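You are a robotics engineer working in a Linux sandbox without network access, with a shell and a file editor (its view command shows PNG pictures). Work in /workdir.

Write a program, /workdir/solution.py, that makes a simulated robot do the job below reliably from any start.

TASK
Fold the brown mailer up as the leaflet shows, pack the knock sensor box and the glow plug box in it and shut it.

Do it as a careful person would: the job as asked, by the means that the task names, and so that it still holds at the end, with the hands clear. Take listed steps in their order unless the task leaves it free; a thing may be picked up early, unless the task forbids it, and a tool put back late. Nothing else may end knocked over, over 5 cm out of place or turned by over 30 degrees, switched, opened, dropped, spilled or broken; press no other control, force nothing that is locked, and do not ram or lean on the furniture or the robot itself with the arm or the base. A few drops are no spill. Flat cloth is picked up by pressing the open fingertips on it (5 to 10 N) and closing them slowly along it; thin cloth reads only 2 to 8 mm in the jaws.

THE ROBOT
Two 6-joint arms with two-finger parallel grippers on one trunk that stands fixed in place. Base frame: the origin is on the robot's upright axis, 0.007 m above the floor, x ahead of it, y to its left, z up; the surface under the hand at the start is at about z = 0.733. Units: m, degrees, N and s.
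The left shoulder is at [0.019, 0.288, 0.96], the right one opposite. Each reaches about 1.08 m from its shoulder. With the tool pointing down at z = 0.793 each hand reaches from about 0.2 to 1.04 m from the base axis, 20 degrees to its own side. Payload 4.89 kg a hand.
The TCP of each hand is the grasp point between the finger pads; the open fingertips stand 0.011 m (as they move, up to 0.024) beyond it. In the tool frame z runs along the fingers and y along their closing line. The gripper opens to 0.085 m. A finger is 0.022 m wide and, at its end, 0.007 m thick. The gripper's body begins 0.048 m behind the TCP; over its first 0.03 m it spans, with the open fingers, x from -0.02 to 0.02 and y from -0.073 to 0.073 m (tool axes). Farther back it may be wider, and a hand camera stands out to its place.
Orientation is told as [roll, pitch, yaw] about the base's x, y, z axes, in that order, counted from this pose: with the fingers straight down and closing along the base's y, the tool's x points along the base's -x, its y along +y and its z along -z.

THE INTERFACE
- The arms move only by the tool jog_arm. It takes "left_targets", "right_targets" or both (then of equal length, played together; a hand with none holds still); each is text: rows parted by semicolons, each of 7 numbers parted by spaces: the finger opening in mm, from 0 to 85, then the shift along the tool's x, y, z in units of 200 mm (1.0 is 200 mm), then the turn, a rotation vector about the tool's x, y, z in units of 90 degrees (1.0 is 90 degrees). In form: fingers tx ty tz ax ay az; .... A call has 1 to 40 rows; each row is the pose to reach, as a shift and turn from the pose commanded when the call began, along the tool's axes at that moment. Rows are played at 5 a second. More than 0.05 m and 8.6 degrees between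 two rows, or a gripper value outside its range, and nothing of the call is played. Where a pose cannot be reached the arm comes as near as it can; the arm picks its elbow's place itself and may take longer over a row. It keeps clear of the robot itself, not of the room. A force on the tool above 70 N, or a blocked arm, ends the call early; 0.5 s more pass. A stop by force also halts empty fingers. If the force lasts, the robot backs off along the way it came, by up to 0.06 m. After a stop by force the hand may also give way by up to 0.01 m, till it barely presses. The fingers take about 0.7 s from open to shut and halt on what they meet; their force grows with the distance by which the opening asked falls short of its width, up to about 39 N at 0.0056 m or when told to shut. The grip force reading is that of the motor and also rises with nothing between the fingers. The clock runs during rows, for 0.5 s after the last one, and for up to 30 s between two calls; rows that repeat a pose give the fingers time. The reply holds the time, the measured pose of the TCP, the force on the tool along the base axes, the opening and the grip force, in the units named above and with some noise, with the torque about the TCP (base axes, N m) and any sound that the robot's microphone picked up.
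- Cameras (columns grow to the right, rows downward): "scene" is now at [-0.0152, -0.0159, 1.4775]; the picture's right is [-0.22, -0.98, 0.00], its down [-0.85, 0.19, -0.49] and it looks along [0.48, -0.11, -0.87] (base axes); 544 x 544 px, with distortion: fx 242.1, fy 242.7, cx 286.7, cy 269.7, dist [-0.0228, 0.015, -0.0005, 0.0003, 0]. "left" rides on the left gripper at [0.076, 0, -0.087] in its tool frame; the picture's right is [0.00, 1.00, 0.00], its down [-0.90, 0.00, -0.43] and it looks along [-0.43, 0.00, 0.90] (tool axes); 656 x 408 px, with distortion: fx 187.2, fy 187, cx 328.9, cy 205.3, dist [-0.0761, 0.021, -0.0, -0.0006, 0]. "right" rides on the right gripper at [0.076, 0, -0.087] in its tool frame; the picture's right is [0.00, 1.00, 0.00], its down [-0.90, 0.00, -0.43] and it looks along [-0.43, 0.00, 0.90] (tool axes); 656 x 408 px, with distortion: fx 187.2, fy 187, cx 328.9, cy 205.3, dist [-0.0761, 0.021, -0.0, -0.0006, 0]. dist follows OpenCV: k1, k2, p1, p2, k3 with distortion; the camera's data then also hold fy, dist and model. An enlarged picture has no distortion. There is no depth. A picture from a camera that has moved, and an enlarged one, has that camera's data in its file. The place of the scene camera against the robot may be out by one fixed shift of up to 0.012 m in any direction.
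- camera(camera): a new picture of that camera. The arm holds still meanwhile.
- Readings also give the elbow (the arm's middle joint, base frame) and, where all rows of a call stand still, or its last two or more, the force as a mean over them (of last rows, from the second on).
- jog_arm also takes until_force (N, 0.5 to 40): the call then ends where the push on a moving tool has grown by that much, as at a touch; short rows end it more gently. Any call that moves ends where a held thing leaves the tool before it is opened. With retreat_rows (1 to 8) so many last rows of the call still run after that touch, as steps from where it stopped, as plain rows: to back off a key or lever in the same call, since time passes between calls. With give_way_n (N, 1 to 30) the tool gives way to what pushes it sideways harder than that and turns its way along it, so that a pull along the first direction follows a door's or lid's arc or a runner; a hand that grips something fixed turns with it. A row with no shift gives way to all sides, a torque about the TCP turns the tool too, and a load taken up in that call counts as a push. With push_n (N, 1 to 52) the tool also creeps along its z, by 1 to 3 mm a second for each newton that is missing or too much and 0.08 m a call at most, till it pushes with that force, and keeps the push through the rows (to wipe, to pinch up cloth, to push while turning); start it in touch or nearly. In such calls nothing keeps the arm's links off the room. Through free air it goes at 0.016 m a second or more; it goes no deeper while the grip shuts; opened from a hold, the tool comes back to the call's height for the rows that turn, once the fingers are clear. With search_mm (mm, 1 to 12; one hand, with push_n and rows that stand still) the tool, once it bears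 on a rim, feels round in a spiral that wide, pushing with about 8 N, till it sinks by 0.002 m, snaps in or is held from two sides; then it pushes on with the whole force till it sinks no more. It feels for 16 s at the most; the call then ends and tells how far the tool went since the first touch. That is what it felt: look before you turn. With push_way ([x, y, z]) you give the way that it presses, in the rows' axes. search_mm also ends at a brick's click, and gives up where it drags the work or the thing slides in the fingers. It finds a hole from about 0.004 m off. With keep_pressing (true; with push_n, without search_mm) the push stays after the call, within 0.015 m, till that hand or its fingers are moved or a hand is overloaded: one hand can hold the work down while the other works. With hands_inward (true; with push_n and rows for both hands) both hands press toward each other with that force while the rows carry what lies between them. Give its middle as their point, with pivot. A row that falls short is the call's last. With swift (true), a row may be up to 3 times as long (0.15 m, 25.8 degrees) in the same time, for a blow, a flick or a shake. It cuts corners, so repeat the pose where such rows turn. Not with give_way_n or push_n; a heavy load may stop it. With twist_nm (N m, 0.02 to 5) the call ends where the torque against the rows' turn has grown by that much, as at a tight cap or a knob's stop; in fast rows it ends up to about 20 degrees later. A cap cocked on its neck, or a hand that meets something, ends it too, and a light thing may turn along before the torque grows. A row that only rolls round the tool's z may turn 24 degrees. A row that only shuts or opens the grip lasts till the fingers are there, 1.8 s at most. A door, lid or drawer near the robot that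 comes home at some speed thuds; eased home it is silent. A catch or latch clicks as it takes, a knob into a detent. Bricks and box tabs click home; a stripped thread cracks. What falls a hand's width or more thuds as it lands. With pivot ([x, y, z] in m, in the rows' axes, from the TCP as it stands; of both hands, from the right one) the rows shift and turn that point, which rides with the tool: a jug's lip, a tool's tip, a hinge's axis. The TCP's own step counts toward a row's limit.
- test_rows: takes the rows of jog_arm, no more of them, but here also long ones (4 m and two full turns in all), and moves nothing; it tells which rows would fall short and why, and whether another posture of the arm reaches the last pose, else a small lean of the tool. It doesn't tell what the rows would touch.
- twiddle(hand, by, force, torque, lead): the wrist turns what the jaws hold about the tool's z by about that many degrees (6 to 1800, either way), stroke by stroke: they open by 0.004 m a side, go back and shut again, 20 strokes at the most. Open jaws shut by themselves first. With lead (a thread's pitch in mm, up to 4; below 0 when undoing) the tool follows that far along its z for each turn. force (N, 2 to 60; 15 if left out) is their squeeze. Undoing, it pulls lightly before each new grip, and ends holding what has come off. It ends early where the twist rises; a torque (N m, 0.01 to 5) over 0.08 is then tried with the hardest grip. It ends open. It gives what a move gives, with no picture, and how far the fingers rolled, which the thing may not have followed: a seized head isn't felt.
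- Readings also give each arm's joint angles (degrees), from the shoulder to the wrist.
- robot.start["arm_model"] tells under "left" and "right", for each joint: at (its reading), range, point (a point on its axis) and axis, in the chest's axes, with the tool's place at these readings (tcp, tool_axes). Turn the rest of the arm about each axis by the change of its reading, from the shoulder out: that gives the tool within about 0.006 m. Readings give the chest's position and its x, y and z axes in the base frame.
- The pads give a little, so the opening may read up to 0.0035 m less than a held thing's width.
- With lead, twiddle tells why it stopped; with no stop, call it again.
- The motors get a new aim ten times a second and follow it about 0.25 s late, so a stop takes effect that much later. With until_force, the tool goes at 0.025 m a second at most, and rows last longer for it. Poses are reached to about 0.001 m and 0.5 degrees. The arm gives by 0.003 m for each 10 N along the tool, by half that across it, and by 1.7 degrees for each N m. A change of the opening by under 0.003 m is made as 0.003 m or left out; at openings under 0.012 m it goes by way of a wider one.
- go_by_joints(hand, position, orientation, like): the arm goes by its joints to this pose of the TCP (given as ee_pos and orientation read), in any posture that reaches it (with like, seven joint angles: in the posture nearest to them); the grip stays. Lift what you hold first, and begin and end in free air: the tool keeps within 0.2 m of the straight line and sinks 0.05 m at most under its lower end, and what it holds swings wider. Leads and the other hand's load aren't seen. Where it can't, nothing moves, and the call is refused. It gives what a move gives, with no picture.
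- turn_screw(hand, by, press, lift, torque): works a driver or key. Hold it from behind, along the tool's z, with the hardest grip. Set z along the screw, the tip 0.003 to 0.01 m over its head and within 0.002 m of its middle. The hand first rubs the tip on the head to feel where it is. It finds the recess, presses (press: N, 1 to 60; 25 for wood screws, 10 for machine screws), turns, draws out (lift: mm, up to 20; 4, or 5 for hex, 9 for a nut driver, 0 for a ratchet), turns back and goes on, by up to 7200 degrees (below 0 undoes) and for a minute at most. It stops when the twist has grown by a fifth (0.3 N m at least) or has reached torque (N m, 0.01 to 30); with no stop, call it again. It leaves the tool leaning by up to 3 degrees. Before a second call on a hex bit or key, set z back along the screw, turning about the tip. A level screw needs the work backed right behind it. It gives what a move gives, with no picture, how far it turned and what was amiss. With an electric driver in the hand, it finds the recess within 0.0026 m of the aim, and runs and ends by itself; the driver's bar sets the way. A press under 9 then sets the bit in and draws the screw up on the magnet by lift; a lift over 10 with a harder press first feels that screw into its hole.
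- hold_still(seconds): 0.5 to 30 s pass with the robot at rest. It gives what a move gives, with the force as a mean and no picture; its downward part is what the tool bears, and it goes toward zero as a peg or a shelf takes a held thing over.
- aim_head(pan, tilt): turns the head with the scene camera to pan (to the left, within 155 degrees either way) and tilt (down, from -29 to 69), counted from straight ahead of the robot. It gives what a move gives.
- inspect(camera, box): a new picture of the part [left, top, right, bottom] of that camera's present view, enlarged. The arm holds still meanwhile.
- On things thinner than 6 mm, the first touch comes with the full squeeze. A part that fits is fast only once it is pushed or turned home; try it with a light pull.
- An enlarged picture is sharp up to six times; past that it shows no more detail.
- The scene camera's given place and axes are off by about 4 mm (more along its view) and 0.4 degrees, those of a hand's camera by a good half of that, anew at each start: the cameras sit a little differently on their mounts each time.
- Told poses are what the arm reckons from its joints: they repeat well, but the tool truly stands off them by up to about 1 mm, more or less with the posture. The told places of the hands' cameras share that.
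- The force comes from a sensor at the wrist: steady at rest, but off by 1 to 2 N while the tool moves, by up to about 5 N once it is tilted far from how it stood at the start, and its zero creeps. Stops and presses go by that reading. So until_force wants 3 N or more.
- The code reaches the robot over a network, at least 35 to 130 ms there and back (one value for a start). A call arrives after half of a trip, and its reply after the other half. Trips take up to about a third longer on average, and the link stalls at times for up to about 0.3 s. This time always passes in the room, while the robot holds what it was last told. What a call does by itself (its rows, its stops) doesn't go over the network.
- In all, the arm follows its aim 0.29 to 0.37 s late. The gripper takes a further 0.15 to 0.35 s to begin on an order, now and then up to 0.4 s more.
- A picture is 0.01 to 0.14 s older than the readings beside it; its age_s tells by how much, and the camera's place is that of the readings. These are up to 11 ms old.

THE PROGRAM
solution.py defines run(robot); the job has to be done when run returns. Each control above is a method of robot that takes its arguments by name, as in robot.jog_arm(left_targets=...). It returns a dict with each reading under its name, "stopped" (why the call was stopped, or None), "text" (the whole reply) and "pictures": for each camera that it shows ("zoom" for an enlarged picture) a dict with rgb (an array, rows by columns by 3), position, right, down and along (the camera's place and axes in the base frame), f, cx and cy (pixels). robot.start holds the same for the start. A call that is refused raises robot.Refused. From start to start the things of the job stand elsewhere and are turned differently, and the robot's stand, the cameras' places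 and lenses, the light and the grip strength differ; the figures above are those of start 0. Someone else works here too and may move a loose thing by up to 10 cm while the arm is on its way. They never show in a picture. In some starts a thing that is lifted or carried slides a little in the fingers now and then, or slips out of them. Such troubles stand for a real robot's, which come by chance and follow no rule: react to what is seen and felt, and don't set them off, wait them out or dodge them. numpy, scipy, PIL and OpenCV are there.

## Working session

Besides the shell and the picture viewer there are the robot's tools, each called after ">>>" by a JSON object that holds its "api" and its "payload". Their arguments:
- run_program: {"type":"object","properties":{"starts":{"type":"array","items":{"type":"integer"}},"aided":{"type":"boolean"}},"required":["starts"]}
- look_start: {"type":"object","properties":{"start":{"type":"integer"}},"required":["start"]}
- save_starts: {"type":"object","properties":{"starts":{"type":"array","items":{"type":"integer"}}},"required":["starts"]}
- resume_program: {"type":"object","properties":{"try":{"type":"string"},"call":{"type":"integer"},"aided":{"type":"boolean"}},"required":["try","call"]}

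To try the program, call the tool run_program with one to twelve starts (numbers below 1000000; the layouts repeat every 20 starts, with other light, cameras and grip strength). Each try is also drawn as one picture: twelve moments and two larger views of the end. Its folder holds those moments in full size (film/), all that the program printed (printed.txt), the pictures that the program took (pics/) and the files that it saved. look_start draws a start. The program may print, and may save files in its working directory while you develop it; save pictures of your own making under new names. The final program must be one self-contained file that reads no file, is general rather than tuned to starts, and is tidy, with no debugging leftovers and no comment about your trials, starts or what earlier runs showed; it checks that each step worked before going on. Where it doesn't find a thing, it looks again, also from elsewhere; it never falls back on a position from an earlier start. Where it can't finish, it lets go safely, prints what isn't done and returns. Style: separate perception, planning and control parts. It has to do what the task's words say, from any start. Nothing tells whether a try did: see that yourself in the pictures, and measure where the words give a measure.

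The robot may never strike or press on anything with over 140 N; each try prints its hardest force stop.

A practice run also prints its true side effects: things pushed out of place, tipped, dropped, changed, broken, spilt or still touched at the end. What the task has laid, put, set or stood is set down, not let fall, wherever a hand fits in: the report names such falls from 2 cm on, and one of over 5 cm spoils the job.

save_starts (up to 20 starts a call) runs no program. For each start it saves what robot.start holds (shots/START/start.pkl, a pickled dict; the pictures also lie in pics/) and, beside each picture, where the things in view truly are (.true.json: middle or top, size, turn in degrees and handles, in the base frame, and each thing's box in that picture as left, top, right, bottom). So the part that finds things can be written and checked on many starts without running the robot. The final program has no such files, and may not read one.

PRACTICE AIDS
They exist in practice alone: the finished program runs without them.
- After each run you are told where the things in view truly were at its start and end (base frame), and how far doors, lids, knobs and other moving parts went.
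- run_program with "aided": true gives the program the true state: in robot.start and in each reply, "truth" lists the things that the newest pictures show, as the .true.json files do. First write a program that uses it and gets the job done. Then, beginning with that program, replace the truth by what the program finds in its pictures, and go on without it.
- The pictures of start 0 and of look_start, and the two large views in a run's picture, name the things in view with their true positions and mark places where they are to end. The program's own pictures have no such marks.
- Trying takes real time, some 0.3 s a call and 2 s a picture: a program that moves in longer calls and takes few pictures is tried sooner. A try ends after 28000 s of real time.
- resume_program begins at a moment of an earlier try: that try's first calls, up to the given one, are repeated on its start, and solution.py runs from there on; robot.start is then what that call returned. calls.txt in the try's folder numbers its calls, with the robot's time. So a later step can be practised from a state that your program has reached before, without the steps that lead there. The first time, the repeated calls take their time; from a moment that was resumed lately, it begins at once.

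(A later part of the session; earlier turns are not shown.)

View /workdir/v/a.png

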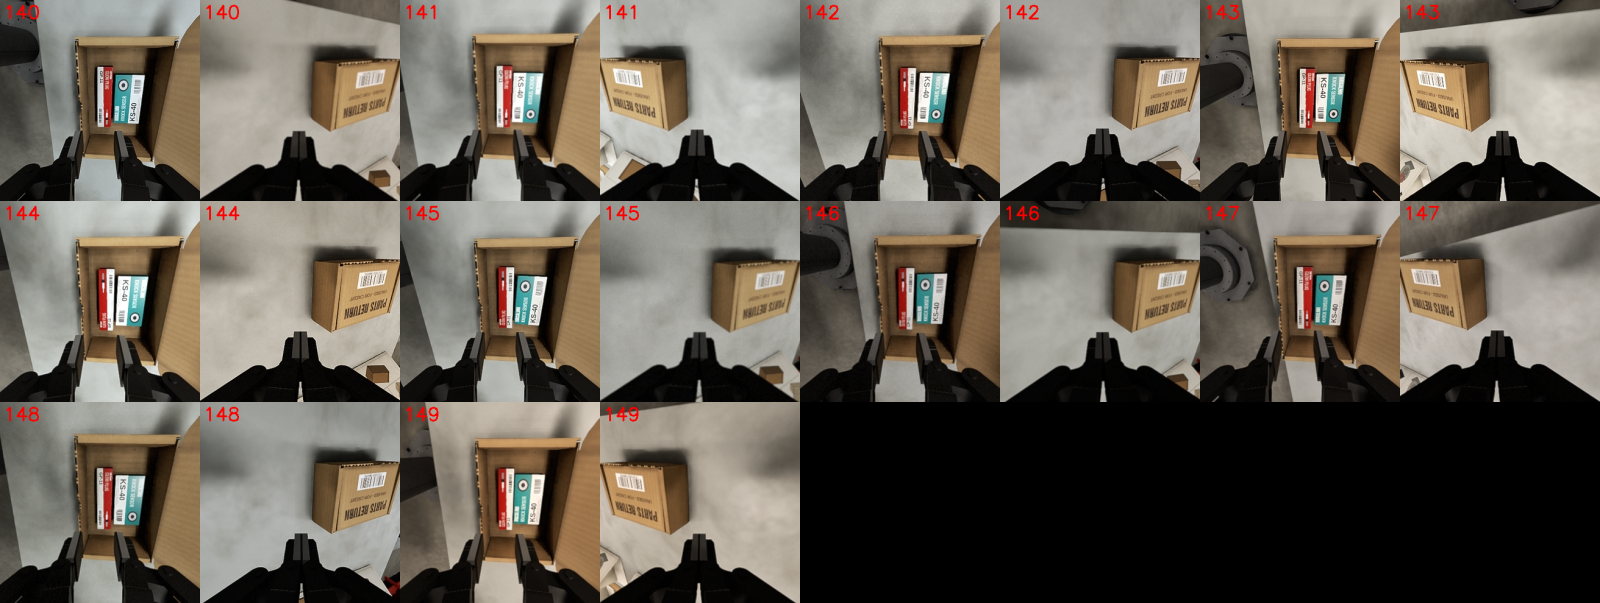

